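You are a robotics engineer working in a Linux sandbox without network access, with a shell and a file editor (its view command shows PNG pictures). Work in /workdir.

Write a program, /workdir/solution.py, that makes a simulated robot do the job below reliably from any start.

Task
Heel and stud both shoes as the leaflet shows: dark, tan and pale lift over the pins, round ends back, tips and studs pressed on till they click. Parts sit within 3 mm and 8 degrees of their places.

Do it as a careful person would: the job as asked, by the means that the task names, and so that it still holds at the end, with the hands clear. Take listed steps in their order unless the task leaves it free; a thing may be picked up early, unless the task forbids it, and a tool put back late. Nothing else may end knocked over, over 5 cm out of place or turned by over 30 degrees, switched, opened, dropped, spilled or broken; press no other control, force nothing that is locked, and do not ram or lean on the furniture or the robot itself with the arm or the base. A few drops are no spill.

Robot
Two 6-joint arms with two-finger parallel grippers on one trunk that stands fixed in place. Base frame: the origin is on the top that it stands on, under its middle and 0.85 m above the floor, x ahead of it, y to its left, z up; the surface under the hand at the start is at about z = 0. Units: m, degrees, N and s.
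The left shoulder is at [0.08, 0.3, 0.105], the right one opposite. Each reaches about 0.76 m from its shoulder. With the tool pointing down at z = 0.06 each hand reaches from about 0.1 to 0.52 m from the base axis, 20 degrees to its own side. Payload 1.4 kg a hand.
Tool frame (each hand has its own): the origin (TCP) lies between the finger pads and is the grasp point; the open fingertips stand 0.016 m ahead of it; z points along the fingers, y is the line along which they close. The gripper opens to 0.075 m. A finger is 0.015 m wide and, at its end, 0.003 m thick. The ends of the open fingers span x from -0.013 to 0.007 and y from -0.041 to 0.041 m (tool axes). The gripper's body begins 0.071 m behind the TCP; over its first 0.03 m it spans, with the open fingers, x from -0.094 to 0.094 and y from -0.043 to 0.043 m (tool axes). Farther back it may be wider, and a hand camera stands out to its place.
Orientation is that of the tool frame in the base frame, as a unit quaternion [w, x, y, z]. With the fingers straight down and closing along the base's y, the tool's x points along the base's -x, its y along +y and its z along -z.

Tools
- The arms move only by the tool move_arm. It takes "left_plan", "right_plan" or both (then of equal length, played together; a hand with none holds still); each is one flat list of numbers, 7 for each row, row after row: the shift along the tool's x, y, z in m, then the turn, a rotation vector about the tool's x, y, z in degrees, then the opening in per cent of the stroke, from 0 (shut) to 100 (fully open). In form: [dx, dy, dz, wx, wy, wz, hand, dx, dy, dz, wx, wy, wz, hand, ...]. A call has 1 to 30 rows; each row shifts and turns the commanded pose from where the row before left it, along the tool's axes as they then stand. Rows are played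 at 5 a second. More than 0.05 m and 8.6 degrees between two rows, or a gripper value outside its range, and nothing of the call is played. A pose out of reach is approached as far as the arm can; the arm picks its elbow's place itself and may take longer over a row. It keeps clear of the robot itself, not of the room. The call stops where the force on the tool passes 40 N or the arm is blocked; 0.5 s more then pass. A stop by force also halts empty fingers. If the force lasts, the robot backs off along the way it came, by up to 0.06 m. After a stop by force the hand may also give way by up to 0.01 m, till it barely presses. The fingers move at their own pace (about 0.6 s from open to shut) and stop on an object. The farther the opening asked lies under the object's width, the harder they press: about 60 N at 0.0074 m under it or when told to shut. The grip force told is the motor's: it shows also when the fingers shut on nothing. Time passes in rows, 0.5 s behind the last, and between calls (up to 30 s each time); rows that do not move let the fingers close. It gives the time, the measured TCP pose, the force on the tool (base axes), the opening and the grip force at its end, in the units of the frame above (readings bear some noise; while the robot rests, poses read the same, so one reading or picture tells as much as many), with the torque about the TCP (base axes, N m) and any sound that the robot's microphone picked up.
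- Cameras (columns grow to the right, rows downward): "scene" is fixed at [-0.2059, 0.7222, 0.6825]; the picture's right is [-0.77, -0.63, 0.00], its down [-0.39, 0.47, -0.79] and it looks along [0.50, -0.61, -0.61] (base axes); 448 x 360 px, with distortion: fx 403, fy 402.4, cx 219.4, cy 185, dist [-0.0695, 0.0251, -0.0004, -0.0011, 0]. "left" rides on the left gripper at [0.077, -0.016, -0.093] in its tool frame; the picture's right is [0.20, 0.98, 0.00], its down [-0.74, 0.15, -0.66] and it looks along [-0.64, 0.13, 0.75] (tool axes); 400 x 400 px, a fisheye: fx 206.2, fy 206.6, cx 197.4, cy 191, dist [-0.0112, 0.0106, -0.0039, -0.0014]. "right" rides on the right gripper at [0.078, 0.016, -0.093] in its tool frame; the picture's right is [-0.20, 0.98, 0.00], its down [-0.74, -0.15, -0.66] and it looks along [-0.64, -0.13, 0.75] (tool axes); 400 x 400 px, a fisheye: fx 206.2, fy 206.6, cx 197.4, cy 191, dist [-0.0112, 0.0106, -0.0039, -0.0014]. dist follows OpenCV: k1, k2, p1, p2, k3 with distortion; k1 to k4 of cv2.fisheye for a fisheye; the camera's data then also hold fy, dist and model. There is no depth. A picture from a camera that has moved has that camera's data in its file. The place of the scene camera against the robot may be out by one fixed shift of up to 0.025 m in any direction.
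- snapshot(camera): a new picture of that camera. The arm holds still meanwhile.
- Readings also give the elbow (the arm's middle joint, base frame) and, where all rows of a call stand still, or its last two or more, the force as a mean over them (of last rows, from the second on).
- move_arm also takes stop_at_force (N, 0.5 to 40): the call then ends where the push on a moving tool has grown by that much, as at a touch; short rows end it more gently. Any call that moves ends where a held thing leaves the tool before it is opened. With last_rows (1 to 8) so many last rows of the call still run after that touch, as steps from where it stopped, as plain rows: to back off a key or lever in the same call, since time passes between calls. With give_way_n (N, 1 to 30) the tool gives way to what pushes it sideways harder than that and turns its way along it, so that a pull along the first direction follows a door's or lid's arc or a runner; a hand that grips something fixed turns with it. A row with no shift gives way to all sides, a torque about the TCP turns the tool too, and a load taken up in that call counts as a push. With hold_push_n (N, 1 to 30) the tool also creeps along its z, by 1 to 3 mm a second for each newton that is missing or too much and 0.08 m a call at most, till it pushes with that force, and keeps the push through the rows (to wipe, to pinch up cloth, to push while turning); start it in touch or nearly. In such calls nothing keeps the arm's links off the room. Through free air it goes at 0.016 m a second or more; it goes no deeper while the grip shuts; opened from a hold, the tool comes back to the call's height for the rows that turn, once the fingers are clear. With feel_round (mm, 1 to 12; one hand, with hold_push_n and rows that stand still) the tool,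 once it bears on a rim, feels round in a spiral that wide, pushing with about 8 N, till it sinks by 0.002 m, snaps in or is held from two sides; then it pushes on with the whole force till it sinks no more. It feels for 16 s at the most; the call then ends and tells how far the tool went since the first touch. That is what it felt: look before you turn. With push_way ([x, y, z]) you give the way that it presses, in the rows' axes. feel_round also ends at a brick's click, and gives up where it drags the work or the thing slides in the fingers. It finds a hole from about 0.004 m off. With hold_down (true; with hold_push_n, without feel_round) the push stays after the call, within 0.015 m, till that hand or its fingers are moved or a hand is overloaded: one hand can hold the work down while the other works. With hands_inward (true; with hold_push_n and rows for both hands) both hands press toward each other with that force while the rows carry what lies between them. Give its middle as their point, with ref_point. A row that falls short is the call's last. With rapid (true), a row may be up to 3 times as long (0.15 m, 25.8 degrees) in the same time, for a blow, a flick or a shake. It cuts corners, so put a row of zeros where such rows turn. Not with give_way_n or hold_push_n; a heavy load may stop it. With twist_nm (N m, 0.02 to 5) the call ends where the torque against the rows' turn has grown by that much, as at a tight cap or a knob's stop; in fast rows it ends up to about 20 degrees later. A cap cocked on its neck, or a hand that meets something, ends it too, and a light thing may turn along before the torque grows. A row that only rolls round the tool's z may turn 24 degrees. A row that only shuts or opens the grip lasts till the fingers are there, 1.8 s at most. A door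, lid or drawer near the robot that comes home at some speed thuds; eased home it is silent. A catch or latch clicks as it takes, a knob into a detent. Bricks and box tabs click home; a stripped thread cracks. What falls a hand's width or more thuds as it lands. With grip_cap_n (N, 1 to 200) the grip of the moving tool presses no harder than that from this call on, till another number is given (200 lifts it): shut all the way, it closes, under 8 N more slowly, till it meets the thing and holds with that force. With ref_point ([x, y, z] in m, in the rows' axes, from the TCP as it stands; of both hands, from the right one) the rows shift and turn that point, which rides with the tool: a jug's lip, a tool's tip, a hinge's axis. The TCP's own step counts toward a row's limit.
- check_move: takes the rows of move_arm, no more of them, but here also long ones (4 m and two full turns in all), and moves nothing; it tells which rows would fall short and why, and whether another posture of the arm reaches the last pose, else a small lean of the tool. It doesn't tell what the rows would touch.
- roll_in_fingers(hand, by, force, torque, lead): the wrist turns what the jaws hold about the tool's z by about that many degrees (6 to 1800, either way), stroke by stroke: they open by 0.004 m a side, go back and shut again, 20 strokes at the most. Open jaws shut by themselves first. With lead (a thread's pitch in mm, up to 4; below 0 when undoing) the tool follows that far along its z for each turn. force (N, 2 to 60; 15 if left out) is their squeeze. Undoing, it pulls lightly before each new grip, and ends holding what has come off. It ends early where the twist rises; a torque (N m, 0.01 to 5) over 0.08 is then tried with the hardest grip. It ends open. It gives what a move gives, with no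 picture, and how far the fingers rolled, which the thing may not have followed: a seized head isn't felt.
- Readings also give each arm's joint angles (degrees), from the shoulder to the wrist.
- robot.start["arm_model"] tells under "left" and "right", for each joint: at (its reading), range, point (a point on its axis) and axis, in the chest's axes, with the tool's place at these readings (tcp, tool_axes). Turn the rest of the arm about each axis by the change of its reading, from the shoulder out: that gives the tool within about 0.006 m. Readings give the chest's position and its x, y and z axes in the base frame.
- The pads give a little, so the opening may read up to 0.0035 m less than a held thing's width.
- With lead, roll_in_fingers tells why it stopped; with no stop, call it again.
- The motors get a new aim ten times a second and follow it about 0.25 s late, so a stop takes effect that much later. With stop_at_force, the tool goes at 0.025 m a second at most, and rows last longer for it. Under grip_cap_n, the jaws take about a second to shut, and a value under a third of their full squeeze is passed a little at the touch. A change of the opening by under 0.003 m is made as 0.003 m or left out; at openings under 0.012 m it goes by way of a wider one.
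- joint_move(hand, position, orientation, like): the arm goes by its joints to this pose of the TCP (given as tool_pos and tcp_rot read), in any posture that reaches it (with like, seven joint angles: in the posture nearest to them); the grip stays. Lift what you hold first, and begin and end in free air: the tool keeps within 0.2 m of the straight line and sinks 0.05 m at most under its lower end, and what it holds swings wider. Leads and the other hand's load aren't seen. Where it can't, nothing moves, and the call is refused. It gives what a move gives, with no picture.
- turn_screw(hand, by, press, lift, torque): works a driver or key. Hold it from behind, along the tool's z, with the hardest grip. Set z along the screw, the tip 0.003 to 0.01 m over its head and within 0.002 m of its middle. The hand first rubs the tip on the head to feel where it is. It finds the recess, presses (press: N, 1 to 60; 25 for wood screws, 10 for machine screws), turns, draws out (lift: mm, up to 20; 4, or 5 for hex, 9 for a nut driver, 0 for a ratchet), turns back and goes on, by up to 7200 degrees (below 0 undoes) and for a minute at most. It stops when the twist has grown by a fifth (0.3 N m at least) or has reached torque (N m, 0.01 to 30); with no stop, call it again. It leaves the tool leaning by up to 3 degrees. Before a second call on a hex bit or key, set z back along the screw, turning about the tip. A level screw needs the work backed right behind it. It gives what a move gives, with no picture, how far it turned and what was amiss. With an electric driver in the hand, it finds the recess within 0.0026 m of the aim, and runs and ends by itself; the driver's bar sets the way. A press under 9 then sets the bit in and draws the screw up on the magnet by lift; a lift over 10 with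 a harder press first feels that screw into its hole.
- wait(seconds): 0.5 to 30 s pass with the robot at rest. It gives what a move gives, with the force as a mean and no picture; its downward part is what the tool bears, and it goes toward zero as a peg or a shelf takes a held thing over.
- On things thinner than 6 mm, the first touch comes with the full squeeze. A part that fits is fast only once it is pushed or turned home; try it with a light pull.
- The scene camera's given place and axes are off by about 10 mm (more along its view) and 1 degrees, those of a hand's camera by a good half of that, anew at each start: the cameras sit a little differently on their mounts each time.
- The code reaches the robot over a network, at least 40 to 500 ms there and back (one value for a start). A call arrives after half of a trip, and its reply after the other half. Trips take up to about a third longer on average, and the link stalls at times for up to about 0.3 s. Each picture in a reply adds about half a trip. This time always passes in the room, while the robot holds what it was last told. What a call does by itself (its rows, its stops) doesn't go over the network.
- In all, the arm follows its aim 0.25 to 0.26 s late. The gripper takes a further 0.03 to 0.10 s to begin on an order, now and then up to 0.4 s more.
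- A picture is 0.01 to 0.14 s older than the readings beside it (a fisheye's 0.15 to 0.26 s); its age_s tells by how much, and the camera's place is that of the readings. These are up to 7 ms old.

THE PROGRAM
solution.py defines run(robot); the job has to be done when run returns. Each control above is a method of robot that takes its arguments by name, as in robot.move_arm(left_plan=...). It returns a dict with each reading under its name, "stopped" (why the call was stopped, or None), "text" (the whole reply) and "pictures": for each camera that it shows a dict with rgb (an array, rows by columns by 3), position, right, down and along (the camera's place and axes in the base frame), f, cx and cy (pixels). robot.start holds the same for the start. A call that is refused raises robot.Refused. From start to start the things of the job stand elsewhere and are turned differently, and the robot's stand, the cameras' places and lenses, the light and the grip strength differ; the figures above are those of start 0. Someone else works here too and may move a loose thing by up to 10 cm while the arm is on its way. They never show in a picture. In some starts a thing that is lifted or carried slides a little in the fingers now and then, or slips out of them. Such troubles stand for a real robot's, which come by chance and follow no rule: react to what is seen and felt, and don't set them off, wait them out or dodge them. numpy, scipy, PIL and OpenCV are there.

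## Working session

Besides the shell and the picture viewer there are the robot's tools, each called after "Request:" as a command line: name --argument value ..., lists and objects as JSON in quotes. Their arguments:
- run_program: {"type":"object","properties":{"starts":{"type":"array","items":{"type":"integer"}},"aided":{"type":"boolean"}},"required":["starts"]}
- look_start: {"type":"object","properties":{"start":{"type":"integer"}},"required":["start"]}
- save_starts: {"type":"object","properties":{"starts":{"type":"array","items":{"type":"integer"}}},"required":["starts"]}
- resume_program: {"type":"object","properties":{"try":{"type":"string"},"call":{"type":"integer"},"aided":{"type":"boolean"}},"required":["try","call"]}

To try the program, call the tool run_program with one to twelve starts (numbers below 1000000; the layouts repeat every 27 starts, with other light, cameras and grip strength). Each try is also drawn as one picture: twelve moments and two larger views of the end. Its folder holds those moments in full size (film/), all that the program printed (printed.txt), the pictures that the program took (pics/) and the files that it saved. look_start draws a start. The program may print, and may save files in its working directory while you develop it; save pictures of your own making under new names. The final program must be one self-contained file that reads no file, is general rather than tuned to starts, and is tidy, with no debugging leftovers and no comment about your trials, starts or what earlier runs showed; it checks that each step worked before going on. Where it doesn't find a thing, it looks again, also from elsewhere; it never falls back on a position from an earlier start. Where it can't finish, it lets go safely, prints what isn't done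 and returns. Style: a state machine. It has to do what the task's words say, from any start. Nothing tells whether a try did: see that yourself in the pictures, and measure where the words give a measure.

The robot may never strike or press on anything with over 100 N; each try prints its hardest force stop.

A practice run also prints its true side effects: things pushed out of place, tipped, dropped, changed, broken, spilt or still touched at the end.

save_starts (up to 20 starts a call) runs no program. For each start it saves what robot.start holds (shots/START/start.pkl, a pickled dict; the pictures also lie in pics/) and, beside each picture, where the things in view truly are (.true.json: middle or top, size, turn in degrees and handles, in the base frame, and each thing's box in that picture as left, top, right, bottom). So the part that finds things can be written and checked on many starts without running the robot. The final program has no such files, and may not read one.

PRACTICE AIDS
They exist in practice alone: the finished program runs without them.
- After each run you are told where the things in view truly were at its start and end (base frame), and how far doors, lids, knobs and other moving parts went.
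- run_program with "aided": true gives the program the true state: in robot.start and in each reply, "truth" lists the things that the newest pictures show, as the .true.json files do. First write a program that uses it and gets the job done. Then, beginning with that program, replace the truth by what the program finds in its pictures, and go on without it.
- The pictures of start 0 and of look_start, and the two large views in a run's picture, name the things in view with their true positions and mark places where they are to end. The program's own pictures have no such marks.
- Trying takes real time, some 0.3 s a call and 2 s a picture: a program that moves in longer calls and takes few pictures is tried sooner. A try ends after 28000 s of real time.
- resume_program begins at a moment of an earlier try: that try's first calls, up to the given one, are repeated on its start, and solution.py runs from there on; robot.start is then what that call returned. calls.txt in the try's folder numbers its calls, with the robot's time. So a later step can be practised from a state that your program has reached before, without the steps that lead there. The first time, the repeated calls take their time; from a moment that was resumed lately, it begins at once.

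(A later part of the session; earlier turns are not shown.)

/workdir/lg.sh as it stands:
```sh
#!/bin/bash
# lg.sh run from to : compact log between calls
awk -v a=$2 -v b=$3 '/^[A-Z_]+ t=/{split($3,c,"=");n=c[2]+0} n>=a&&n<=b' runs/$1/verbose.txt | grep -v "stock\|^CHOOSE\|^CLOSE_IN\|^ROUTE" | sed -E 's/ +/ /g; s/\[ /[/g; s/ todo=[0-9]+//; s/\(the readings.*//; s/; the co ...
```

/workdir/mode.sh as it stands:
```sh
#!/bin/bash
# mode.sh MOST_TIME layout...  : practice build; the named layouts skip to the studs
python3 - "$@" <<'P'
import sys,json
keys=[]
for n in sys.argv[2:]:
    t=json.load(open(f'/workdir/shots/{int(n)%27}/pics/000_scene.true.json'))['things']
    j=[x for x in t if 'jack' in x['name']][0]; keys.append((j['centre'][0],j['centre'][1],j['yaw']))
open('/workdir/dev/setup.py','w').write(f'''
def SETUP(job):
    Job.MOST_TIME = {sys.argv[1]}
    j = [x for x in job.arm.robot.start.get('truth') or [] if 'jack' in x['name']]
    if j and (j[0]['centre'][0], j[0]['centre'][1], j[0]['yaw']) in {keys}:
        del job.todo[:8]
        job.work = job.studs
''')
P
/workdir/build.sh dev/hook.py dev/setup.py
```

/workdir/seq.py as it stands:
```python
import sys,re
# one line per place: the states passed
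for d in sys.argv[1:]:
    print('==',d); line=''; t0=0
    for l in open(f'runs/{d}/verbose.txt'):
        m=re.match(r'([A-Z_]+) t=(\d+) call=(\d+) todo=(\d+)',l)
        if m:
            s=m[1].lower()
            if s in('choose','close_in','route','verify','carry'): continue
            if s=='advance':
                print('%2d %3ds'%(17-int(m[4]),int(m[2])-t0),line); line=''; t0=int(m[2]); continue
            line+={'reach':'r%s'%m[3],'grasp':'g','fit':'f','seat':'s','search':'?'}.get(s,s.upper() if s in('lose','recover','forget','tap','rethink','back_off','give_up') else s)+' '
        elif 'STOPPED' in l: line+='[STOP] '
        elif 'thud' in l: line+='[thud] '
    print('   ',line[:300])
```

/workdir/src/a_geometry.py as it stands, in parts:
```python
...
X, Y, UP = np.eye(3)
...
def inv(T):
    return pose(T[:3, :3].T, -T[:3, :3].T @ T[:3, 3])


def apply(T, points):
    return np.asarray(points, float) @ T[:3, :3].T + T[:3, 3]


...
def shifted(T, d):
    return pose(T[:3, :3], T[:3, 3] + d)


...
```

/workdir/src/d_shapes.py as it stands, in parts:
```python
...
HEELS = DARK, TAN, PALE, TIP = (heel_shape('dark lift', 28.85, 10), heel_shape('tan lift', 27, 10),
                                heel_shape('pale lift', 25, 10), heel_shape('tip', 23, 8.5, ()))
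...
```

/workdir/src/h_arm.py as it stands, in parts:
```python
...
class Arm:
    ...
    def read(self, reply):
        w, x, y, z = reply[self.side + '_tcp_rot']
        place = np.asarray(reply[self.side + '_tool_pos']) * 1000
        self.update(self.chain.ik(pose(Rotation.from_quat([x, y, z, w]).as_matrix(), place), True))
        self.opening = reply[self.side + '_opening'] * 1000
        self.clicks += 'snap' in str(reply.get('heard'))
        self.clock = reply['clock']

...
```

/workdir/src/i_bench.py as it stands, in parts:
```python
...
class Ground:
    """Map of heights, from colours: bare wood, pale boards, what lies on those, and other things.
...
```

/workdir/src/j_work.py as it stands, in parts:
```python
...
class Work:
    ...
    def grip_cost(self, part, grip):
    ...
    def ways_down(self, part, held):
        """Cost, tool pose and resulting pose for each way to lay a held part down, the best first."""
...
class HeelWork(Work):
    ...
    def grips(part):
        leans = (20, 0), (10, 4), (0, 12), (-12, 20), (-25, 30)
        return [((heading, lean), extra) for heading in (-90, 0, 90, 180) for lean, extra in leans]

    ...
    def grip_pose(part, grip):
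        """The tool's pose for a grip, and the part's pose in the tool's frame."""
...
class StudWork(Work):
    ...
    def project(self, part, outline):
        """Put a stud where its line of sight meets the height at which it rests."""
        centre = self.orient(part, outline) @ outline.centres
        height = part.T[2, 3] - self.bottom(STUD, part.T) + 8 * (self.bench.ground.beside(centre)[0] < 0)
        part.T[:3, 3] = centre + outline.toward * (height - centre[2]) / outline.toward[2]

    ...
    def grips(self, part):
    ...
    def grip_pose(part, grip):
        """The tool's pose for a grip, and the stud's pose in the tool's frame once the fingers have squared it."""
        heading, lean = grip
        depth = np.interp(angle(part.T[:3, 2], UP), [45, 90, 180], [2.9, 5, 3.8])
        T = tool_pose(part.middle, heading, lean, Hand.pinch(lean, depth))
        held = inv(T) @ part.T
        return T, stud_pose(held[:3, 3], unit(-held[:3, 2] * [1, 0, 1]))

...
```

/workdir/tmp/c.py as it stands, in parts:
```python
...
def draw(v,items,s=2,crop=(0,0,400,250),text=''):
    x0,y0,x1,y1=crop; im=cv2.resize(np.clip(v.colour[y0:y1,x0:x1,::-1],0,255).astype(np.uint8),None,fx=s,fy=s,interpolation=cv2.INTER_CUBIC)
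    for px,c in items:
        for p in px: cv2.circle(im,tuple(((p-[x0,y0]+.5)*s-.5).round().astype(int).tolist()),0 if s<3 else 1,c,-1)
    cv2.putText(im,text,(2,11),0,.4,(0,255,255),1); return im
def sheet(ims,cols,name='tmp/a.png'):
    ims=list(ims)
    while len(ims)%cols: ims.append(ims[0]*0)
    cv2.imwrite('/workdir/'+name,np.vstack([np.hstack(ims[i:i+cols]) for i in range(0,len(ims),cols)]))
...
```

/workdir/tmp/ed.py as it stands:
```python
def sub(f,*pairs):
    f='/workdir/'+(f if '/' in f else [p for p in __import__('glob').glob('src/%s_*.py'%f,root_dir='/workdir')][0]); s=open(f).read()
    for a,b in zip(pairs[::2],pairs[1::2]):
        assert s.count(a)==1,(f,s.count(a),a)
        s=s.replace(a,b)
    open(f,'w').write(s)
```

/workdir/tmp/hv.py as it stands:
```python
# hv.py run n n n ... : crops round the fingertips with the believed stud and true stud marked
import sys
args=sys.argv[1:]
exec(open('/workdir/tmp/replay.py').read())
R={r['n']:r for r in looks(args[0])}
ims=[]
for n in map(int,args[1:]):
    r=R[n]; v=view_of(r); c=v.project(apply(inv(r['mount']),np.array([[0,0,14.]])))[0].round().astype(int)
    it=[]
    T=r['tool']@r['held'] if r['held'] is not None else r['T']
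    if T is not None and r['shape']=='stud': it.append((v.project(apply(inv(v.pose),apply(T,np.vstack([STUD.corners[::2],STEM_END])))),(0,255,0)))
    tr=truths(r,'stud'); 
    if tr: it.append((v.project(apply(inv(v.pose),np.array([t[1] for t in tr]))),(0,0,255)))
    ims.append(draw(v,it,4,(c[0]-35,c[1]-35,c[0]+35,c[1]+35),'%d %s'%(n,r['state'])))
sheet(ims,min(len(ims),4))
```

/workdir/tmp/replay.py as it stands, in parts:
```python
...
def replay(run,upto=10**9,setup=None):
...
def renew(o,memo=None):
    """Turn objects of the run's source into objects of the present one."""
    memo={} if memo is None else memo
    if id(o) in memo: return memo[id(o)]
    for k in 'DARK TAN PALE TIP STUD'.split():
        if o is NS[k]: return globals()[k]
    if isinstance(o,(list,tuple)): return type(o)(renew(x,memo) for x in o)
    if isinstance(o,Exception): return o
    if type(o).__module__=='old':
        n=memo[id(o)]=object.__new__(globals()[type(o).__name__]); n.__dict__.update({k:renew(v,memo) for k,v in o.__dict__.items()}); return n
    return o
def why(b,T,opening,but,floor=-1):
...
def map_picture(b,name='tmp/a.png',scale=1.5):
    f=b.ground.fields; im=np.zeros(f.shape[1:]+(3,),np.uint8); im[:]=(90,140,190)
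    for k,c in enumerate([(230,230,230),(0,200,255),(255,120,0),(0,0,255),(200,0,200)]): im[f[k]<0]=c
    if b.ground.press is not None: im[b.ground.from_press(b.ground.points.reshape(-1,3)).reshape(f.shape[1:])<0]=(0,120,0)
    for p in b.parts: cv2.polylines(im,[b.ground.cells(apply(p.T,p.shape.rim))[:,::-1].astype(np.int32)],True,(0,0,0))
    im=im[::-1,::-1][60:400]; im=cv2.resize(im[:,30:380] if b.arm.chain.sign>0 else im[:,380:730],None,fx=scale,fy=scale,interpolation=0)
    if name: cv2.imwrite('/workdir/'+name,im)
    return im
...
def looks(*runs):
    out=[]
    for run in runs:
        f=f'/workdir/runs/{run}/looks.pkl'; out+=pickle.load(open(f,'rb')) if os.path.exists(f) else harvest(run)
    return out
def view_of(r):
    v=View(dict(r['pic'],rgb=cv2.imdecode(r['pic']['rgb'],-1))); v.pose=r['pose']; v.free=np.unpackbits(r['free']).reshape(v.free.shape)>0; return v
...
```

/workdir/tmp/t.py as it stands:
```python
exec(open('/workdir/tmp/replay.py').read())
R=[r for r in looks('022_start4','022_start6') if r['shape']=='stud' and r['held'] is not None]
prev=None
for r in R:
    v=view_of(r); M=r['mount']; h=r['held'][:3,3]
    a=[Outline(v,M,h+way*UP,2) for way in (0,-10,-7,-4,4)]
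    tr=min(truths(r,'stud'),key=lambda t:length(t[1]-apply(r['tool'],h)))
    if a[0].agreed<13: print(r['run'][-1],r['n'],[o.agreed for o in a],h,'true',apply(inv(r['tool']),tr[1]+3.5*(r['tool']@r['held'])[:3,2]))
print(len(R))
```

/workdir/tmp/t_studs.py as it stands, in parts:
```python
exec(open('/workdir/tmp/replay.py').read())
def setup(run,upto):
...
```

```bash
cd /workdir/tmp && python3 - <<'E'
from ed import sub
sub('tmp/replay.py',"    if type(o).__module__=='old':","    if isinstance(o,Exception): return o\n    if type(o).__module__=='old':")
E
sed -i '2d' t.py; python3 t.py
```

```text
4 425 [np.int64(8), np.int64(16), np.int64(15), np.int64(13), 0] [-0.61  0.   16.74] true [-10.17  -3.66  16.07]
4 428 [0, np.int64(17), np.int64(17), np.int64(15), 0] [-0.61  0.   16.74] true [-7.76  0.09 15.47]
4 430 [0, np.int64(15), np.int64(15), np.int64(15), np.int64(12)] [-0.61  0.   16.74] true [-7.63  0.73 14.96]
4 437 [0, 0, np.int64(16), 0, 0] [ 1.79 -2.25 16.93] true [-7.16 -1.34 16.87]
4 441 [0, 0, np.int64(16), 0, 0] [ 1.79 -2.25 16.93] true [-8.58 -2.98 16.64]
6 36 [np.int64(10), 0, 0, 0, np.int64(11)] [ 3.82 -0.44 13.31] true [ 1.27 -0.43 13.56]
6 38 [np.int64(8), 0, np.int64(8), np.int64(9), np.int64(9)] [ 3.54 -0.23 13.26] true [ 2.66 -0.62 14.48]
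6 62 [np.int64(9), 0, np.int64(10), np.int64(10), np.int64(10)] [ 2.93  0.66 14.32] true [ 1.97 -0.17 14.33]
6 64 [np.int64(11), 0, np.int64(9), np.int64(10), np.int64(10)] [ 3.    0.62 14.35] true [ 1.38 -0.03 14.18]
6 66 [np.int64(10), np.int64(11), np.int64(10), np.int64(11), np.int64(10)] [ 3.54  2.01 15.17] true [ 1.16  0.15 14.72]
6 68 [np.int64(8), 0, np.int64(8), np.int64(9), np.int64(8)] [ 3.67  2.88 15.48] true [ 1.75 -0.1  14.83]
6 70 [np.int64(6), 0, 0, np.int64(7), np.int64(9)] [ 3.67  2.88 15.48] true [ 1.53 -0.38 15.09]
6 134 [np.int64(11), np.int64(15), np.int64(13), np.int64(11), np.int64(11)] [ 5.09 -0.33 13.91] true [6.22 0.43 9.53]
6 246 [np.int64(11), np.int64(12), np.int64(11), np.int64(10), np.int64(13)] [-0.4  -0.34 13.08] true [0.55 0.91 9.93]
6 250 [np.int64(12), np.int64(17), np.int64(11), np.int64(15), np.int64(12)] [-0.6  -0.3  12.95] true [ 0.84  0.51 11.32]
6 299 [np.int64(12), np.int64(13), np.int64(12), np.int64(12), np.int64(12)] [ 1.69 -0.04 11.83] true [ 3.24 -3.66 12.59]
6 303 [np.int64(11), np.int64(12), np.int64(13), np.int64(12), np.int64(11)] [ 1.82 -0.06 11.93] true [ 2.87 -4.58 10.95]
95
```

```bash
cd /workdir/tmp && cat > e.py <<'E'
from ed import sub
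sub('j', '''np.diag([2.5, 0.6, 6]) ** 2''', '''np.diag([4, 0.6, 4]) ** 2''', '''            centre = self.held[:3, 3] + np.linalg.solve(information + np.linalg.inv(prior),
                                                        information @ (centre - self.held[:3, 3]))
''', '''            before = np.clip(self.held[:3, 3], [-20, -0.7, -20], [20, 0.7, 20])
            centre = before + np.linalg.solve(information + np.linalg.inv(prior), information @ (centre - before))
''')
E
python3 e.py; cd ..
./mode.sh 2400 && python3 tmp/dry.py 0 | tail -1
```

```text
real 1 robot 24 cpu 1 {}
```

Request:
run_program --starts '[2,7,8,9,10,11,12,14]' --aided true

```text
start 2: the program ran to its end; ended at 1130 s after 871 calls; force stops 4, the hardest at 40 N; side effects: none; picture: runs/023_start2/film.png
truly, at the start (base frame, m): shoe jack middle [0.278, 0.057, 0.07], turned -87.0 degrees; dark heel lift middle [0.174, 0.373, 0.005], turned -152.0 degrees; tan heel lift middle [0.361, 0.363, 0.013], turned -90.0 degrees; pale heel lift middle [0.446, 0.363, 0.013], turned -90.0 degrees; dark heel lift middle [0.36, 0.268, 0.013], turned -90.0 degrees; tan heel lift middle [0.445, 0.268, 0.013], turned -90.0 degrees; pale heel lift middle [0.278, 0.268, 0.013], turned -90.0 degrees; rubber heel tip middle [0.317, 0.458, 0.013], turned -90.0 degrees; sole stud middle [0.303, -0.252, 0.017], turned -89.0 degrees; sole stud middle [0.303, -0.208, 0.017], turned 94.0 degrees; sole stud middle [0.42, -0.327, 0.008], turned 107.0 degrees; rubber heel tip middle [0.407, 0.458, 0.013], turned -90.0 degrees; sole stud middle [0.407, -0.356, 0.008], turned -153.0 degrees; sole stud middle [0.218, -0.15, 0.008], turned 126.0 degrees; sole stud middle [0.317,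 -0.41, 0.01], turned -7.0 degrees; sole stud middle [0.381, -0.404, 0.008], turned -106.0 degrees
truly, at the end (base frame, m): shoe jack middle [0.278, 0.056, 0.07], turned -87.0 degrees; dark heel lift middle [0.194, -0.047, 0.11], turned -88.0 degrees; tan heel lift middle [0.195, -0.048, 0.12], turned -87.0 degrees; pale heel lift middle [0.197, -0.048, 0.13], turned -87.0 degrees; dark heel lift middle [0.185, 0.153, 0.11], turned -87.0 degrees; tan heel lift middle [0.186, 0.152, 0.12], turned -87.0 degrees; pale heel lift middle [0.187, 0.152, 0.13], turned -87.0 degrees; rubber heel tip middle [0.197, -0.047, 0.14], turned -88.0 degrees; sole stud middle [0.34, 0.141, 0.137], turned -59.0 degrees; sole stud middle [0.348, -0.022, 0.137], turned -19.0 degrees; sole stud middle [0.339, 0.177, 0.137], turned 162.0 degrees; rubber heel tip middle [0.188, 0.152, 0.14], turned -87.0 degrees; sole stud middle [0.298, 0.136, 0.137], turned 110.0 degrees; sole stud middle [0.317, -0.41, 0.01], turned -7.0 degrees; sole stud middle [0.296, 0.178, 0.137], turned 50.0 degrees; stud board middle [0.305, -0.272, 0.009], turned -90.0 degrees
truly, parts that move: eyelet press ram slides from 0 (shut) to 22 (open) mm: -0 at the start, -0 to -0 on the way, 0 at the end; eyelet press lever turns from 0 (shut) to 50 (open) degrees: -0 at the start, -0 to -0 on the way, -0 at the end; label printer power switch turns from -7 (shut) to 7 (open) degrees: -7 at the start, -7 to -7 on the way, -7 at the end; label printer print button slides from 0 (shut) to 2 (open) mm: -0 at the start, -0 to -0 on the way, -0 at the end
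Not done: stud on the right shoe
real 1681 robot 1130 cpu 128 {'search': 27, 'rethink': 3, 'back_off': 2, 'forget': 4, 'grasp': 25, 'turn': 10, 'fit': 17, 'tap': 4, 'recover': 4}

start 7: the program ran to its end; ended at 1085 s after 777 calls; force stops 0; side effects: none; picture: runs/023_start7/film.png
truly, at the start (base frame, m): shoe jack middle [0.235, 0.058, 0.07], turned -90.0 degrees; dark heel lift middle [0.186, 0.453, 0.013], turned 168.0 degrees; tan heel lift middle [0.247, 0.362, 0.013], turned 123.0 degrees; pale heel lift middle [0.399, 0.348, 0.013], turned 123.0 degrees; dark heel lift middle [0.309, 0.268, 0.013], turned -90.0 degrees; tan heel lift middle [0.394, 0.268, 0.013], turned -90.0 degrees; pale heel lift middle [0.228, 0.268, 0.013], turned -90.0 degrees; rubber heel tip middle [0.267, 0.458, 0.013], turned -90.0 degrees; sole stud middle [0.176, -0.162, 0.008], turned 99.0 degrees; sole stud middle [0.252, -0.297, 0.016], turned 167.0 degrees; sole stud middle [0.254, -0.248, 0.016], turned -172.0 degrees; sole stud middle [0.144, -0.215, 0.008], turned 83.0 degrees; rubber heel tip middle [0.368, 0.462, 0.013], turned 70.0 degrees; sole stud middle [0.325, -0.149, 0.008], turned 168.0 degrees; sole stud middle [0.249, -0.349, 0.016], turned -137.0 degrees; sole stud middle [0.126, -0.155, 0.008], turned -67.0 degrees
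truly, at the end (base frame, m): shoe jack middle [0.235, 0.058, 0.07], turned -90.0 degrees; dark heel lift middle [0.146, -0.042, 0.11], turned -90.0 degrees; tan heel lift middle [0.147, -0.042, 0.12], turned -90.0 degrees; pale heel lift middle [0.148, 0.158, 0.13], turned -90.0 degrees; dark heel lift middle [0.146, 0.158, 0.11], turned -90.0 degrees; tan heel lift middle [0.147, 0.158, 0.12], turned -90.0 degrees; pale heel lift middle [0.148, -0.042, 0.13], turned -90.0 degrees; rubber heel tip middle [0.149, -0.042, 0.14], turned -90.0 degrees; sole stud middle [0.301, -0.024, 0.137], turned 142.0 degrees; sole stud middle [0.301, 0.14, 0.137], turned -115.0 degrees; sole stud middle [0.259, 0.179, 0.137], turned -99.0 degrees; sole stud middle [0.301, -0.06, 0.137], turned -108.0 degrees; rubber heel tip middle [0.149, 0.158, 0.14], turned -90.0 degrees; sole stud middle [0.382, -0.25, 0.009], turned 148.0 degrees; sole stud middle [0.259, 0.137, 0.137], turned -41.0 degrees; sole stud middle [0.259, -0.021, 0.137], turned -114.0 degrees
truly, parts that move: eyelet press ram slides from 0 (shut) to 22 (open) mm: -0 at the start, -0 to -0 on the way, -0 at the end; label printer power switch turns from -7 (shut) to 7 (open) degrees: -7 at the start, -7 to -7 on the way, -7 at the end
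Not done: stud on the right shoe
real 1587 robot 1085 cpu 112 {'search': 29, 'rethink': 7, 'back_off': 2, 'forget': 1, 'grasp': 23, 'turn': 7, 'fit': 19, 'tap': 1}

start 8: the program ran to its end; ended at 1063 s after 822 calls; force stops 0; side effects: none; picture: runs/023_start8/film.png
truly, at the start (base frame, m): shoe jack middle [0.235, 0.058, 0.07], turned -90.0 degrees; dark heel lift middle [0.197, 0.349, 0.013], turned 73.0 degrees; tan heel lift middle [0.31, 0.363, 0.013], turned -90.0 degrees; pale heel lift middle [0.395, 0.363, 0.013], turned -90.0 degrees; dark heel lift middle [0.309, 0.268, 0.013], turned -90.0 degrees; tan heel lift middle [0.394, 0.268, 0.013], turned -90.0 degrees; pale heel lift middle [0.228, 0.268, 0.013], turned -90.0 degrees; rubber heel tip middle [0.197, 0.476, 0.013], turned 145.0 degrees; sole stud middle [0.257, -0.214, 0.016], turned 52.0 degrees; sole stud middle [0.253, -0.298, 0.017], turned -92.0 degrees; sole stud middle [0.318, -0.391, 0.008], turned -121.0 degrees; rubber heel tip middle [0.357, 0.458, 0.013], turned -90.0 degrees; sole stud middle [0.373, -0.398, 0.008], turned -19.0 degrees; sole stud middle [0.343, -0.193, 0.008], turned -113.0 degrees; label printer print button middle [0.54, -0.305, 0.07], slid to -0.0 (shut 0.0, open 0.002); shoe leaflet middle [0.55, 0.258, 0.133], turned -90.0 degrees
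truly, at the end (base frame, m): shoe jack middle [0.235, 0.058, 0.07], turned -90.0 degrees; dark heel lift middle [0.146, 0.158, 0.11], turned -90.0 degrees; tan heel lift middle [0.147, -0.042, 0.12], turned -90.0 degrees; pale heel lift middle [0.149, 0.158, 0.13], turned -90.0 degrees; dark heel lift middle [0.146, -0.042, 0.11], turned -90.0 degrees; tan heel lift middle [0.148, 0.158, 0.12], turned -90.0 degrees; pale heel lift middle [0.149, -0.042, 0.13], turned -89.0 degrees; rubber heel tip middle [0.149, -0.042, 0.14], turned -89.0 degrees; sole stud middle [0.259, 0.179, 0.137], turned 102.0 degrees; sole stud middle [0.259, 0.137, 0.137], turned 2.0 degrees; sole stud middle [0.259, -0.063, 0.137], turned 80.0 degrees; sole stud middle [0.301, 0.176, 0.137], turned -39.0 degrees; rubber heel tip middle [0.149, 0.158, 0.14], turned -92.0 degrees; sole stud middle [0.301, 0.14, 0.137], turned 48.0 degrees; sole stud middle [0.301, -0.06, 0.137], turned -160.0 degrees; sole stud middle [0.301, -0.024, 0.137], turned -142.0 degrees
truly, parts that move: label printer print button slides from 0 (shut) to 2 (open) mm: -0 at the start, -0 to -0 on the way, -0 at the end; label printer power switch turns from -7 (shut) to 7 (open) degrees: -7 at the start, -7 to -7 on the way, -7 at the end; eyelet press ram slides from 0 (shut) to 22 (open) mm: -0 at the start, -0 to -0 on the way, -0 at the end
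Both shoes are heeled and studded.
real 1696 robot 1063 cpu 91 {'back_off': 2, 'grasp': 25, 'turn': 9, 'fit': 24, 'tap': 1}

start 9: the program ran to its end; ended at 202 s after 140 calls; force stops 0; side effects: none; picture: runs/023_start9/film.png
truly, at the start (base frame, m): shoe jack middle [0.228, 0.058, 0.07], turned -90.0 degrees; dark heel lift middle [0.181, 0.397, 0.012], turned -141.0 degrees; tan heel lift middle [0.306, 0.353, 0.013], turned -136.0 degrees; pale heel lift middle [0.396, 0.363, 0.013], turned -90.0 degrees; dark heel lift middle [0.31, 0.268, 0.013], turned -90.0 degrees; tan heel lift middle [0.394, 0.268, 0.013], turned -90.0 degrees; pale heel lift middle [0.228, 0.268, 0.013], turned -90.0 degrees; rubber heel tip middle [0.267, 0.458, 0.013], turned -90.0 degrees; sole stud middle [0.164, -0.212, 0.008], turned -162.0 degrees; sole stud middle [0.133, -0.259, 0.008], turned 119.0 degrees; rubber heel tip middle [0.367, 0.443, 0.013], turned 44.0 degrees; sole stud middle [0.344, -0.212, 0.009], turned 87.0 degrees; sole stud middle [0.317, -0.15, 0.008], turned -52.0 degrees; sole stud middle [0.357, -0.38, 0.008], turned -71.0 degrees; sole stud middle [0.359, -0.169, 0.008], turned 126.0 degrees; label printer print button middle [0.54, -0.305, 0.07], slid to -0.0 (shut 0.0, open 0.002)
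truly, at the end (base frame, m): shoe jack middle [0.228, 0.058, 0.07], turned -90.0 degrees; dark heel lift middle [0.182, 0.397, 0.012], turned -141.0 degrees; tan heel lift middle [0.306, 0.353, 0.013], turned -136.0 degrees; pale heel lift middle [0.396, 0.363, 0.013], turned -90.0 degrees; dark heel lift middle [0.14, 0.158, 0.11], turned -90.0 degrees; tan heel lift middle [0.395, 0.268, 0.013], turned -90.0 degrees; pale heel lift middle [0.228, 0.268, 0.013], turned -90.0 degrees; rubber heel tip middle [0.267, 0.458, 0.013], turned -90.0 degrees; sole stud middle [0.164, -0.212, 0.008], turned -162.0 degrees; sole stud middle [0.151, -0.278, 0.008], turned 9.0 degrees; sole stud middle [0.133, -0.259, 0.008], turned 119.0 degrees; rubber heel tip middle [0.367, 0.443, 0.013], turned 44.0 degrees; sole stud middle [0.344, -0.212, 0.009], turned 87.0 degrees; sole stud middle [0.317, -0.15, 0.008], turned -52.0 degrees; sole stud middle [0.357, -0.38, 0.008], turned -71.0 degrees; sole stud middle [0.359, -0.169, 0.008], turned 126.0 degrees
truly, parts that move: label printer print button slides from 0 (shut) to 2 (open) mm: -0 at the start, -0 to -0 on the way, -0 at the end
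Not done: dark lift on the right shoe, tan lift on the left shoe, tan lift on the right shoe, pale lift on the left shoe, pale lift on the right shoe, tip on the left shoe, tip on the right shoe, stud on the left shoe, stud on the left shoe, stud on the left shoe, stud on the left shoe, stud on the right shoe, stud on the right shoe, stud on the right shoe, stud on the right shoe
real 229 robot 202 cpu 30 {'search': 27, 'back_off': 1, 'grasp': 1, 'fit': 1}

start 10: the program ran to its end; ended at 1248 s after 747 calls; force stops 0; side effects: none; picture: runs/023_start10/film.png
truly, at the start (base frame, m): shoe jack middle [0.232, 0.044, 0.07], turned -89.0 degrees; dark heel lift middle [0.195, 0.372, 0.013], turned -58.0 degrees; tan heel lift middle [0.31, 0.363, 0.013], turned -90.0 degrees; pale heel lift middle [0.395, 0.363, 0.013], turned -90.0 degrees; dark heel lift middle [0.309, 0.268, 0.013], turned -90.0 degrees; tan heel lift middle [0.389, 0.29, 0.013], turned -176.0 degrees; pale heel lift middle [0.228, 0.268, 0.013], turned -90.0 degrees; rubber heel tip middle [0.193, 0.472, 0.013], turned 173.0 degrees; sole stud middle [0.172, -0.169, 0.008], turned -126.0 degrees; sole stud middle [0.265, -0.278, 0.016], turned -50.0 degrees; sole stud middle [0.328, -0.25, 0.016], turned 28.0 degrees; rubber heel tip middle [0.37, 0.473, 0.013], turned 55.0 degrees; sole stud middle [0.379, -0.387, 0.008], turned 31.0 degrees; sole stud middle [0.295, -0.138, 0.008], turned -95.0 degrees; sole stud middle [0.364, -0.175, 0.008], turned 102.0 degrees; sole stud middle [0.315, -0.409, 0.01], turned 180.0 degrees
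truly, at the end (base frame, m): shoe jack middle [0.231, 0.044, 0.07], turned -89.0 degrees; dark heel lift middle [0.145, -0.058, 0.11], turned -89.0 degrees; tan heel lift middle [0.141, 0.142, 0.12], turned -88.0 degrees; pale heel lift middle [0.142, 0.141, 0.13], turned -88.0 degrees; dark heel lift middle [0.14, 0.142, 0.11], turned -88.0 degrees; tan heel lift middle [0.146, -0.058, 0.12], turned -88.0 degrees; pale heel lift middle [0.147, -0.058, 0.13], turned -89.0 degrees; rubber heel tip middle [0.148, -0.058, 0.14], turned -89.0 degrees; sole stud middle [0.299, -0.037, 0.137], turned 3.0 degrees; sole stud middle [0.257, -0.035, 0.137], turned -162.0 degrees; sole stud middle [0.254, 0.123, 0.137], turned 22.0 degrees; sole stud middle [0.296, 0.127, 0.137], turned 71.0 degrees; rubber heel tip middle [0.144, 0.142, 0.14], turned -88.0 degrees; sole stud middle [0.253, 0.165, 0.137], turned 116.0 degrees; sole stud middle [0.295, 0.163, 0.137], turned 137.0 degrees; heel board middle [0.31, 0.363, 0.004], turned -90.0 degrees
truly, parts that move: label printer print button slides from 0 (shut) to 2 (open) mm: -0 at the start, -0 to -0 on the way, -0 at the end
Both shoes are heeled and studded.
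real 1858 robot 1248 cpu 94 {'search': 5, 'back_off': 3, 'grasp': 24, 'turn': 8, 'fit': 17, 'tap': 1}

start 11: the program ran to its end; ended at 1378 s after 879 calls; force stops 0; side effects: none; picture: runs/023_start11/film.png
truly, at the start (base frame, m): shoe jack middle [0.235, 0.058, 0.07], turned -90.0 degrees; dark heel lift middle [0.191, 0.349, 0.013], turned 23.0 degrees; tan heel lift middle [0.285, 0.349, 0.013], turned -68.0 degrees; pale heel lift middle [0.396, 0.363, 0.013], turned -90.0 degrees; dark heel lift middle [0.31, 0.268, 0.013], turned -90.0 degrees; tan heel lift middle [0.395, 0.268, 0.013], turned -90.0 degrees; pale heel lift middle [0.233, 0.255, 0.013], turned 15.0 degrees; rubber heel tip middle [0.267, 0.458, 0.013], turned -90.0 degrees; sole stud middle [0.165, -0.265, 0.009], turned 88.0 degrees; sole stud middle [0.243, -0.194, 0.015], turned 141.0 degrees; sole stud middle [0.262, -0.258, 0.016], turned 151.0 degrees; sole stud middle [0.358, -0.364, 0.008], turned -4.0 degrees; rubber heel tip middle [0.357, 0.458, 0.013], turned -90.0 degrees; sole stud middle [0.326, -0.32, 0.016], turned -7.0 degrees; sole stud middle [0.325, -0.15, 0.008], turned 3.0 degrees; sole stud middle [0.371, -0.318, 0.008], turned -123.0 degrees
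truly, at the end (base frame, m): shoe jack middle [0.235, 0.058, 0.07], turned -90.0 degrees; dark heel lift middle [0.147, -0.042, 0.11], turned -90.0 degrees; tan heel lift middle [0.147, -0.042, 0.12], turned -90.0 degrees; pale heel lift middle [0.149, -0.042, 0.13], turned -90.0 degrees; rubber heel tip middle [0.149, -0.042, 0.14], turned -90.0 degrees; sole stud middle [0.301, -0.024, 0.137], turned -159.0 degrees; sole stud middle [0.259, 0.137, 0.137], turned -141.0 degrees; sole stud middle [0.301, 0.176, 0.137], turned 62.0 degrees; sole stud middle [0.301, 0.14, 0.137], turned 35.0 degrees; sole stud middle [0.259, 0.179, 0.137], turned -50.0 degrees; heel board middle [0.31, 0.363, 0.004], turned -90.0 degrees; stud board middle [0.255, -0.272, 0.009], turned -90.0 degrees; eyelet press ram middle [0.32, -0.48, 0.109], slid to -0.0 (shut 0.0, open 0.022); eyelet press lever middle [0.295, -0.48, 0.299], turned to -0.0 degrees (shut 0.0, open 50.0); label printer print button middle [0.54, -0.305, 0.07], slid to -0.0 (shut 0.0, open 0.002); shoe leaflet middle [0.55, 0.258, 0.133], turned -90.0 degrees
truly, parts that move: eyelet press ram slides from 0 (shut) to 22 (open) mm: -0 at the start, -0 to -0 on the way, -0 at the end; eyelet press lever turns from 0 (shut) to 50 (open) degrees: -0 at the start, -0 to -0 on the way, -0 at the end; label printer print button slides from 0 (shut) to 2 (open) mm: -0 at the start, -0 to -0 on the way, -0 at the end
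Both shoes are heeled and studded.
real 2109 robot 1378 cpu 102 {'rethink': 7, 'back_off': 2, 'grasp': 25, 'turn': 8, 'fit': 25, 'tap': 2, 'lose': 1, 'recover': 1}

start 12: the program ran to its end; ended at 1325 s after 828 calls; force stops 0; side effects: none; picture: runs/023_start12/film.png
truly, at the start (base frame, m): shoe jack middle [0.235, 0.058, 0.07], turned -90.0 degrees; tan heel lift middle [0.317, 0.456, 0.013], turned 20.0 degrees; pale heel lift middle [0.396, 0.363, 0.013], turned -90.0 degrees; dark heel lift middle [0.315, 0.377, 0.013], turned 10.0 degrees; tan heel lift middle [0.389, 0.288, 0.013], turned 61.0 degrees; pale heel lift middle [0.263, 0.269, 0.013], turned -14.0 degrees; rubber heel tip middle [0.238, 0.449, 0.013], turned 178.0 degrees; sole stud middle [0.249, -0.199, 0.016], turned 25.0 degrees; sole stud middle [0.169, -0.191, 0.008], turned 177.0 degrees; sole stud middle [0.347, -0.36, 0.008], turned -143.0 degrees; rubber heel tip middle [0.231, 0.349, 0.013], turned -41.0 degrees; sole stud middle [0.29, -0.388, 0.008], turned 138.0 degrees; sole stud middle [0.227, -0.392, 0.008], turned -159.0 degrees; sole stud middle [0.187, -0.152, 0.008], turned -43.0 degrees; sole stud middle [0.271, -0.155, 0.008], turned 129.0 degrees; label printer print button middle [0.54, -0.305, 0.07], slid to -0.0 (shut 0.0, open 0.002)
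truly, at the end (base frame, m): shoe jack middle [0.235, 0.058, 0.07], turned -90.0 degrees; dark heel lift middle [0.146, -0.043, 0.11], turned -90.0 degrees; tan heel lift middle [0.148, 0.158, 0.12], turned -90.0 degrees; pale heel lift middle [0.149, 0.158, 0.13], turned -90.0 degrees; dark heel lift middle [0.147, 0.158, 0.11], turned -89.0 degrees; tan heel lift middle [0.147, -0.042, 0.12], turned -90.0 degrees; pale heel lift middle [0.148, -0.042, 0.13], turned -90.0 degrees; rubber heel tip middle [0.149, -0.042, 0.14], turned -90.0 degrees; sole stud middle [0.301, 0.176, 0.137], turned 72.0 degrees; sole stud middle [0.259, -0.021, 0.137], turned 132.0 degrees; sole stud middle [0.301, -0.024, 0.137], turned -26.0 degrees; sole stud middle [0.259, 0.179, 0.137], turned -55.0 degrees; rubber heel tip middle [0.149, 0.158, 0.14], turned -88.0 degrees; sole stud middle [0.301, -0.06, 0.137], turned -147.0 degrees; sole stud middle [0.227, -0.392, 0.008], turned -159.0 degrees; sole stud middle [0.259, 0.137, 0.137], turned 5.0 degrees
truly, parts that move: label printer print button slides from 0 (shut) to 2 (open) mm: -0 at the start, -0 to -0 on the way, -0 at the end
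Not done: stud on the right shoe
real 1890 robot 1325 cpu 113 {'search': 27, 'rethink': 13, 'back_off': 2, 'grasp': 22, 'turn': 6, 'fit': 24, 'tap': 1}

start 14: the program ran to its end; ended at 1625 s after 992 calls; force stops 0; side effects: none; picture: runs/023_start14/film.png
truly, at the start (base frame, m): shoe jack middle [0.229, 0.043, 0.07], turned -89.0 degrees; dark heel lift middle [0.187, 0.406, 0.013], turned 125.0 degrees; tan heel lift middle [0.299, 0.347, 0.013], turned -68.0 degrees; dark heel lift middle [0.305, 0.264, 0.013], turned -91.0 degrees; tan heel lift middle [0.39, 0.262, 0.013], turned -91.0 degrees; pale heel lift middle [0.212, 0.246, 0.013], turned 38.0 degrees; rubber heel tip middle [0.267, 0.455, 0.012], turned -91.0 degrees; sole stud middle [0.259, -0.296, 0.016], turned 83.0 degrees; sole stud middle [0.152, -0.199, 0.008], turned 42.0 degrees; sole stud middle [0.351, -0.246, 0.009], turned 89.0 degrees; rubber heel tip middle [0.34, 0.439, 0.013], turned 101.0 degrees; sole stud middle [0.366, -0.146, 0.008], turned 17.0 degrees; sole stud middle [0.259, -0.405, 0.008], turned 126.0 degrees; sole stud middle [0.35, -0.377, 0.008], turned -116.0 degrees; sole stud middle [0.383, -0.337, 0.008], turned -130.0 degrees; label printer print button middle [0.54, -0.305, 0.07], slid to -0.0 (shut 0.0, open 0.002)
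truly, at the end (base frame, m): shoe jack middle [0.229, 0.043, 0.07], turned -89.0 degrees; dark heel lift middle [0.138, 0.141, 0.11], turned -88.0 degrees; tan heel lift middle [0.143, -0.059, 0.12], turned -88.0 degrees; pale heel lift middle [0.144, -0.059, 0.13], turned -89.0 degrees; dark heel lift middle [0.142, -0.058, 0.11], turned -88.0 degrees; tan heel lift middle [0.139, 0.141, 0.12], turned -88.0 degrees; pale heel lift middle [0.14, 0.142, 0.13], turned 91.0 degrees; rubber heel tip middle [0.145, -0.059, 0.14], turned -88.0 degrees; sole stud middle [0.296, -0.037, 0.137], turned 145.0 degrees; sole stud middle [0.293, 0.127, 0.137], turned 163.0 degrees; sole stud middle [0.255, -0.077, 0.137], turned 62.0 degrees; sole stud middle [0.254, -0.035, 0.137], turned 170.0 degrees; rubber heel tip middle [0.141, 0.141, 0.14], turned -88.0 degrees; sole stud middle [0.251, 0.123, 0.137], turned 55.0 degrees; sole stud middle [0.297, -0.073, 0.137], turned -124.0 degrees; sole stud middle [0.25, 0.165, 0.137], turned -30.0 degrees
truly, parts that move: label printer print button slides from 0 (shut) to 2 (open) mm: -0 at the start, -0 to -0 on the way, -0 at the end
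Both shoes are heeled and studded.
real 2245 robot 1624 cpu 110 {'rethink': 5, 'back_off': 1, 'grasp': 29, 'turn': 12, 'fit': 32, 'tap': 2, 'lose': 1, 'recover': 1}
```

```bash
cd /workdir
python3 seq.py 023_start{2,7,8,9,10,11,12,14} | sed -E 's/(\? ){4,}/?x /g' | grep -v -E "^ ?[0-9]+ +[0-9]+s (calibrate survey )?r[0-9]+ g (turn r[0-9]+ g )?f s $" | cut -c1-200
```

```text
== 023_start2
 5  57s r162 FORGET r168 g turn r187 g f s 
 7  53s r235 g f f f s 
11  79s r420 g turn r439 g f s TAP 
13  84s r504 g turn r523 RETHINK r527 g f s TAP 
14 122s r567 BACK_OFF r580 g turn r603 g turn r624 g f s TAP 
15 133s r665 BACK_OFF r678 g turn r702 g turn r725 g f s TAP 
    ?x r785 RETHINK r789 [STOP] RECOVER r793 [STOP] RECOVER r797 [STOP] RECOVER r801 [STOP] RECOVER r805 RETHINK r809 FORGET ?x r834 FORGET ?x r850 FORGET ?x GIVE_UP 
== 023_start7
 2  45s ? ? r67 g f s 
 8  76s r238 g turn r257 g BACK_OFF r272 g f s 
 9  82s calibrate survey r326 g f s [STOP] 
15 181s r491 g turn r510 RETHINK r514 BACK_OFF r527 g turn r546 g f f f f f s TAP 
    r619 g turn r638 g turn r661 RETHINK r672 RETHINK r676 RETHINK r680 RETHINK r689 RETHINK r696 RETHINK ?x r744 FORGET ?x GIVE_UP 
== 023_start8
 7 135s r231 g turn r254 g f f f f f f f s 
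 8  76s r355 g f f f s 
10  54s r470 BACK_OFF r483 g f s 
14  93s r614 g turn r635 g turn r654 g f s 
16 124s r727 BACK_OFF r740 g turn r763 g turn r784 g f s TAP 
    
== 023_start9
 1  74s calibrate survey r19 BACK_OFF r32 r32 g f s 
    r60 r60 ?x GIVE_UP 
== 023_start10
 5  76s r160 BACK_OFF r173 g f f s 
13 129s r452 g turn r471 BACK_OFF r484 g f s TAP 
15 120s r552 g turn r571 g turn r592 g f s 
16 190s ?x r638 BACK_OFF r646 g turn r669 g turn r692 g turn r713 g f s 
    
== 023_start11
 5  56s r167 g f f s 
 8 120s r314 g [STOP] RECOVER LOSE survey r343 g turn r366 g f s 
12 260s r500 BACK_OFF r513 BACK_OFF r519 g f f f f f f f f turn r631 g f s 
13  58s r660 g f s TAP 
16 201s r753 RETHINK r757 RETHINK r768 RETHINK r772 RETHINK r781 RETHINK r785 RETHINK r794 RETHINK r798 g turn r819 g turn r838 g f s TAP 
    
== 023_start12
 2  88s r43 g turn r64 g f f s 
12 106s r415 RETHINK r424 RETHINK r431 RETHINK r435 g turn r454 g f s 
13  71s r480 BACK_OFF r493 g f s 
15 342s r548 RETHINK r557 RETHINK r561 RETHINK r570 RETHINK r574 RETHINK r583 RETHINK r592 RETHINK r596 RETHINK r605 RETHINK r609 g BACK_OFF r624 g f f f f f f f f turn r724 g f s TAP 
    r763 RETHINK ?x GIVE_UP 
== 023_start14
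 5 441s r118 g turn r137 g [STOP] RECOVER LOSE survey r168 g f f f f f f f f turn r280 g f f f f f f f f turn r377 g f s 
12  74s r629 RETHINK r638 RETHINK r642 g f s 
13 131s r672 g turn r691 g turn r710 g f s TAP 
14 158s r748 RETHINK r755 RETHINK r766 g turn r789 g turn r812 g f s TAP 
15  76s r851 BACK_OFF r864 RETHINK r868 g f s 
16 158s r894 g turn r917 g turn r940 g turn r961 g f s 
    
```

```bash
cd /workdir && ./lg.sh 023_start9 19 64 150 | grep -v "^ measure\|^ jack" | head -32; echo ....14; ./lg.sh 023_start14 137 190 150 | head -40
```

```text
REACH t=27 call=19
 plan dark lift [303.9 265.7 16.5] ['65:-90/20']
 locate True 1.00/59/h2/s0.1 #23 [307.5 267.2 14.3] off [-5.5 -1. 55.7] | err [-4.6 4.9 1.3] tilt 0/0 dyaw 0
 locate True 1.00/59/h2/s0.5 #25 [307.5 267.2 14.1] off [-0.9 0.6 17. ] | err [-4.7 4.8 1.1] tilt 0/0 dyaw 0
 locate True 1.00/59/h2/s0.4 #27 [307.5 267.2 14.2] off [-2. 0.4 3.7] | err [-4.5 4.6 1.2] tilt 0/0 dyaw 0
 locate True 1.00/59/h2/s0.9 #29 [307.5 267.1 14.1] off [-2. 0.1 3.6] | err [-4.6 4.5 1.1] tilt 0/0 dyaw 0
 locate True 1.00/59/h2/s0.9 #31 [307.5 267.2 14. ] off [-1.9 0.5 3.7] | err [-4.6 4.5 1. ] tilt 0/0 dyaw 0
BACK_OFF t=42 call=31
REACH t=44 call=32
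 plan dark lift [179.9 395.5 13.3] []
REACH t=44 call=32
 plan dark lift [307.5 267.2 14. ] ['66:-90/20']
 locate True 1.00/59/h2/s0.6 #36 [307.4 266.9 14.1] off [-0.5 1.2 54. ] | err [-4.7 4.2 1.1] tilt 1/0 dyaw 0
 locate True 1.00/59/h2/s1.0 #38 [307.5 267.2 14. ] off [-1. 0.3 17.2] | err [-4.9 4.6 1. ] tilt 0/0 dyaw 0
 locate True 0.97/57/h2/s0.8 #40 [307.4 267.2 14. ] off [-1.3 -0. 3.7] | err [-4.9 4.6 1. ] tilt 0/0 dyaw 0
 locate True 0.97/57/h2/s0.4 #42 [307.4 267.2 14. ] off [-1.2 -0.3 3.5] | err [-4.9 4.5 1. ] tilt 0/0 dyaw 0
 locate True 0.97/57/h2/s0.8 #44 [307.4 267.1 14. ] off [-1.3 -0.1 3.6] | err [-4.9 4.4 1. ] tilt 0/0 dyaw 0
GRASP t=54 call=44
CARRY t=58 call=47
FIT t=64 call=50
 thread True (0, 0) [-0.3 -0.4 1.1] | err [0. -0.6 1.1] tilt 1/1 dyaw 0
SEAT t=71 call=57
VERIFY t=74 call=59
 in_place True 0.76/45/h1/s0.6 #60 | err [0.4 -0.2 0. ] tilt 0/0 dyaw 0
ADVANCE t=74 call=60
REACH t=74 call=60
 plan dark lift [179.9 395.5 13.3] []
REACH t=74 call=60
 plan dark lift [179.9 395.5 13.3] []
SEARCH t=74 call=60
SEARCH t=81 call=63
....14
REACH t=225 call=137
 plan pale lift [279.3 319.6 11.6] ['0:-90/20', '4:-90/10']
 locate True 0.94/47/h0/s2.3 #141 [280.4 319.6 11.8] off [-3.7 -0.1 52.4] | err [8.2 -0.5 -1.2] tilt 8/0 dyaw 1
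 locate True 0.86/43/h0/s1.8 #143 [281. 319.8 11.4] off [-3.3 -1. 16. ] | err [8.9 -0.2 -1.6] tilt 8/0 dyaw 2
 locate True 0.80/40/h0/s2.2 #145 [281.5 320. 11.3] off [-2.5 -0.6 -2. ] | err [9.4 0.1 -1.7] tilt 8/0 dyaw 2
 locate True 0.80/40/h0/s1.3 #147 [281.6 320.1 11.1] off [-1.4 -0.5 -1.1] | err [9.5 0.1 -1.9] tilt 8/0 dyaw 2
 locate True 0.88/44/h0/s1.1 #149 [281.6 320.1 11.1] off [1.8 -0.3 1.3] | err [9.5 0.1 -2. ] tilt 8/0 dyaw 2
GRASP t=239 call=149
 measure True 0.94/34/h0/s5.1 0.88/35/h0/s2.0 #152 open 50.2 [5.5 0.1 16.1] slant 20
CARRY t=244 call=152
 STOPPED move_arm stopped in row 20 (left hand): the held thing left the tool
RECOVER t=251 call=153
LOSE t=252 call=154
SURVEY t=256 call=156
REACH t=277 call=168
 plan pale lift [195.8 366.2 6.8] ['5:-90/10']
 locate True 0.98/49/h0/s0.1 #172 [198.7 361.3 13.6] off [-6.5 4. 47.1] | err [5.9 2. 0.5] tilt 10/180 dyaw -179
 locate True 0.98/49/h0/s2.8 #174 [199.9 361.8 12.6] off [-2. -1.7 18.6] | err [6.2 2.5 -0.4] tilt 9/180 dyaw -179
 locate True 0.88/44/h0/s2.1 #176 [200. 362.1 12.2] off [-1.1 -1.3 -0.8] | err [6.2 2.8 -0.8] tilt 8/180 dyaw -179
GRASP t=290 call=176
 measure True 0.86/30/h0/s4.1 0.91/32/h0/s1.9 #179 open 51.8 [-1.5 0.1 12.1] slant 8
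CARRY t=294 call=179
 measure True 0.83/29/h0/s1.4 0.89/32/h0/s0.9 #182 open 51.8 [-2. 0.3 12.3] slant 7
 jack True 0.88/57/h4/s1.5 #182 held at [-0.2 -0.2 31.1] | err [3.4 -4.8 1.1] tilt 1/173 dyaw -178
FIT t=303 call=182
 measure True 0.92/33/h0/s1.9 #184 open 51.8 [-1.6 0.5 13.2] slant 7
 jack True 0.88/56/h4/s2.0 #184 held at [0.5 1. 17.5] | err [3.1 -4.7 0.5] tilt 0/174 dyaw -178
 measure True 0.92/33/h0/s1.1 #186 open 51.8 [-1.6 0.7 13.8] slant 7
 jack True 0.87/55/h4/s1.5 #186 held at [-0.6 0.9 16.9] | err [3. -4.8 -0.1] tilt 0/174 dyaw -178
 measure True 0.89/32/h0/s0.8 #188 open 51.8 [-1.5 0.7 14.3] slant 7
 jack True 0.86/55/h4/s0.8 #188 held at [0.5 -1.5 19.5] | err [3.1 -5.1 -0.5] tilt 0/174 dyaw -178
 measure True 0.91/32/h0/s0.8 #190 open 51.8 [-1.5 0.8 14.7] slant 7
 jack True 0.89/56/h4/s1.1 #190 held at [-0.2 1.5 17. ] | err [3.4 -5.1 -1. ] tilt 0/174 dyaw -178
 wobble (3.5, 2) [-0.8 4.3 -1. ]
 thread False (0, 0) [-0.3 6.6 12.1] | err [3.2 -5. -0.9] tilt 1/172 dyaw -178
 measure True 0.89/31/h0/s2.3 #195 open 51.8 [-1.6 0.8 14.7] slant 4
```

```bash
cd /workdir && cat > tmp/t.py <<'E'
exec(open('/workdir/tmp/replay.py').read())
job=renew(replay('023_start9',25)); w=job.work; b=w.bench; p=w.part
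T,h=w.grip_pose(p,(-90,20)); why(b,T,74,p,14); why(b,shifted(T,50*UP),74,p)
job=renew(replay('023_start9',100)); w=job.work; b=w.bench
p=[p for p in b.parts if p.shape is DARK][0]; print(p.T, p.failures)
for c,g in sorted((w.grip_cost(p,g)[0],g) for g,e in w.grips(p))[:4]:
    T,h=w.grip_pose(p,g); print(c,g,[round(x[0]) for x in w.ways_down(p,h)[:2]]); why(b,T,74,p,10)
m=map_picture(b,None,1.0)
D={r['n']:r for r in looks('023_start9')}; ims=[]
def fit(r,T):
    v=view_of(r); sh=[s for s in HEELS if s.name==r['shape']][0]
    return draw(v,[(v.project(apply(inv(v.pose)@T,np.vstack([sh.corners,*sh.bores]))),(0,255,0))],1,(30,0,370,340),str(r['n']))
ims=[m[:340,:340],fit(D[27],D[27]['T']),draw(view_of(D[13]),[],1,(30,0,370,340))]
D={r['n']:r for r in looks('023_start14')}
ims+=[fit(D[n],D[n]['T']) for n in (122,141,172)]
sheet(ims,3)
E
python3 tmp/t.py | cut -c1-170
```

```text
  q [  3.46  -1.09 128.67  50.89  71.56 -88.  ] cost 38
  ball [-98. -43. -62.] at [262.46 201.12 119.76] gap -5.8 things 4.5 beside [    18.   131072.       86.83    235.23    208.  ]
  ball [-98.   0. -62.] at [305.44 199.82 119.76] gap -0.3 things 9.2 beside [    18.   131072.      130.38    272.43    164.  ]
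  q [  3.44  -4.57 119.95  63.06  71.56 -88.01] cost 2
[[  0.6    0.78  -0.16 178.59]
 [ -0.79   0.61   0.01 389.01]
 [  0.11   0.12   0.99  16.96]
 [  0.     0.     0.     1.  ]] 6
0.019089025439313134 (90, -25) [105, 209]
  q [-41.7    6.38 128.52  62.57  87.8   -5.91] cost 0
0.9078384339287597 (180, -25) [8, 10]
  q [-81.67  -3.71 145.55  55.25  65.65  40.32] cost 0
1.2700291560569177 (0, -25) [50, 133]
  q [  1.75 -14.67 147.2   53.9  110.89 -47.81] cost 1
2.0543153276544457 (0, -12) [72, 129]
  q [ -9.03 -26.97 149.73  52.96 100.62 -60.83] cost 1
Not done: dark lift on the right shoe, tan lift on the left shoe, tan lift on the right shoe, pale lift on the left shoe, pale lift on the right shoe, tip on the left sho
Both shoes are heeled and studded.
```

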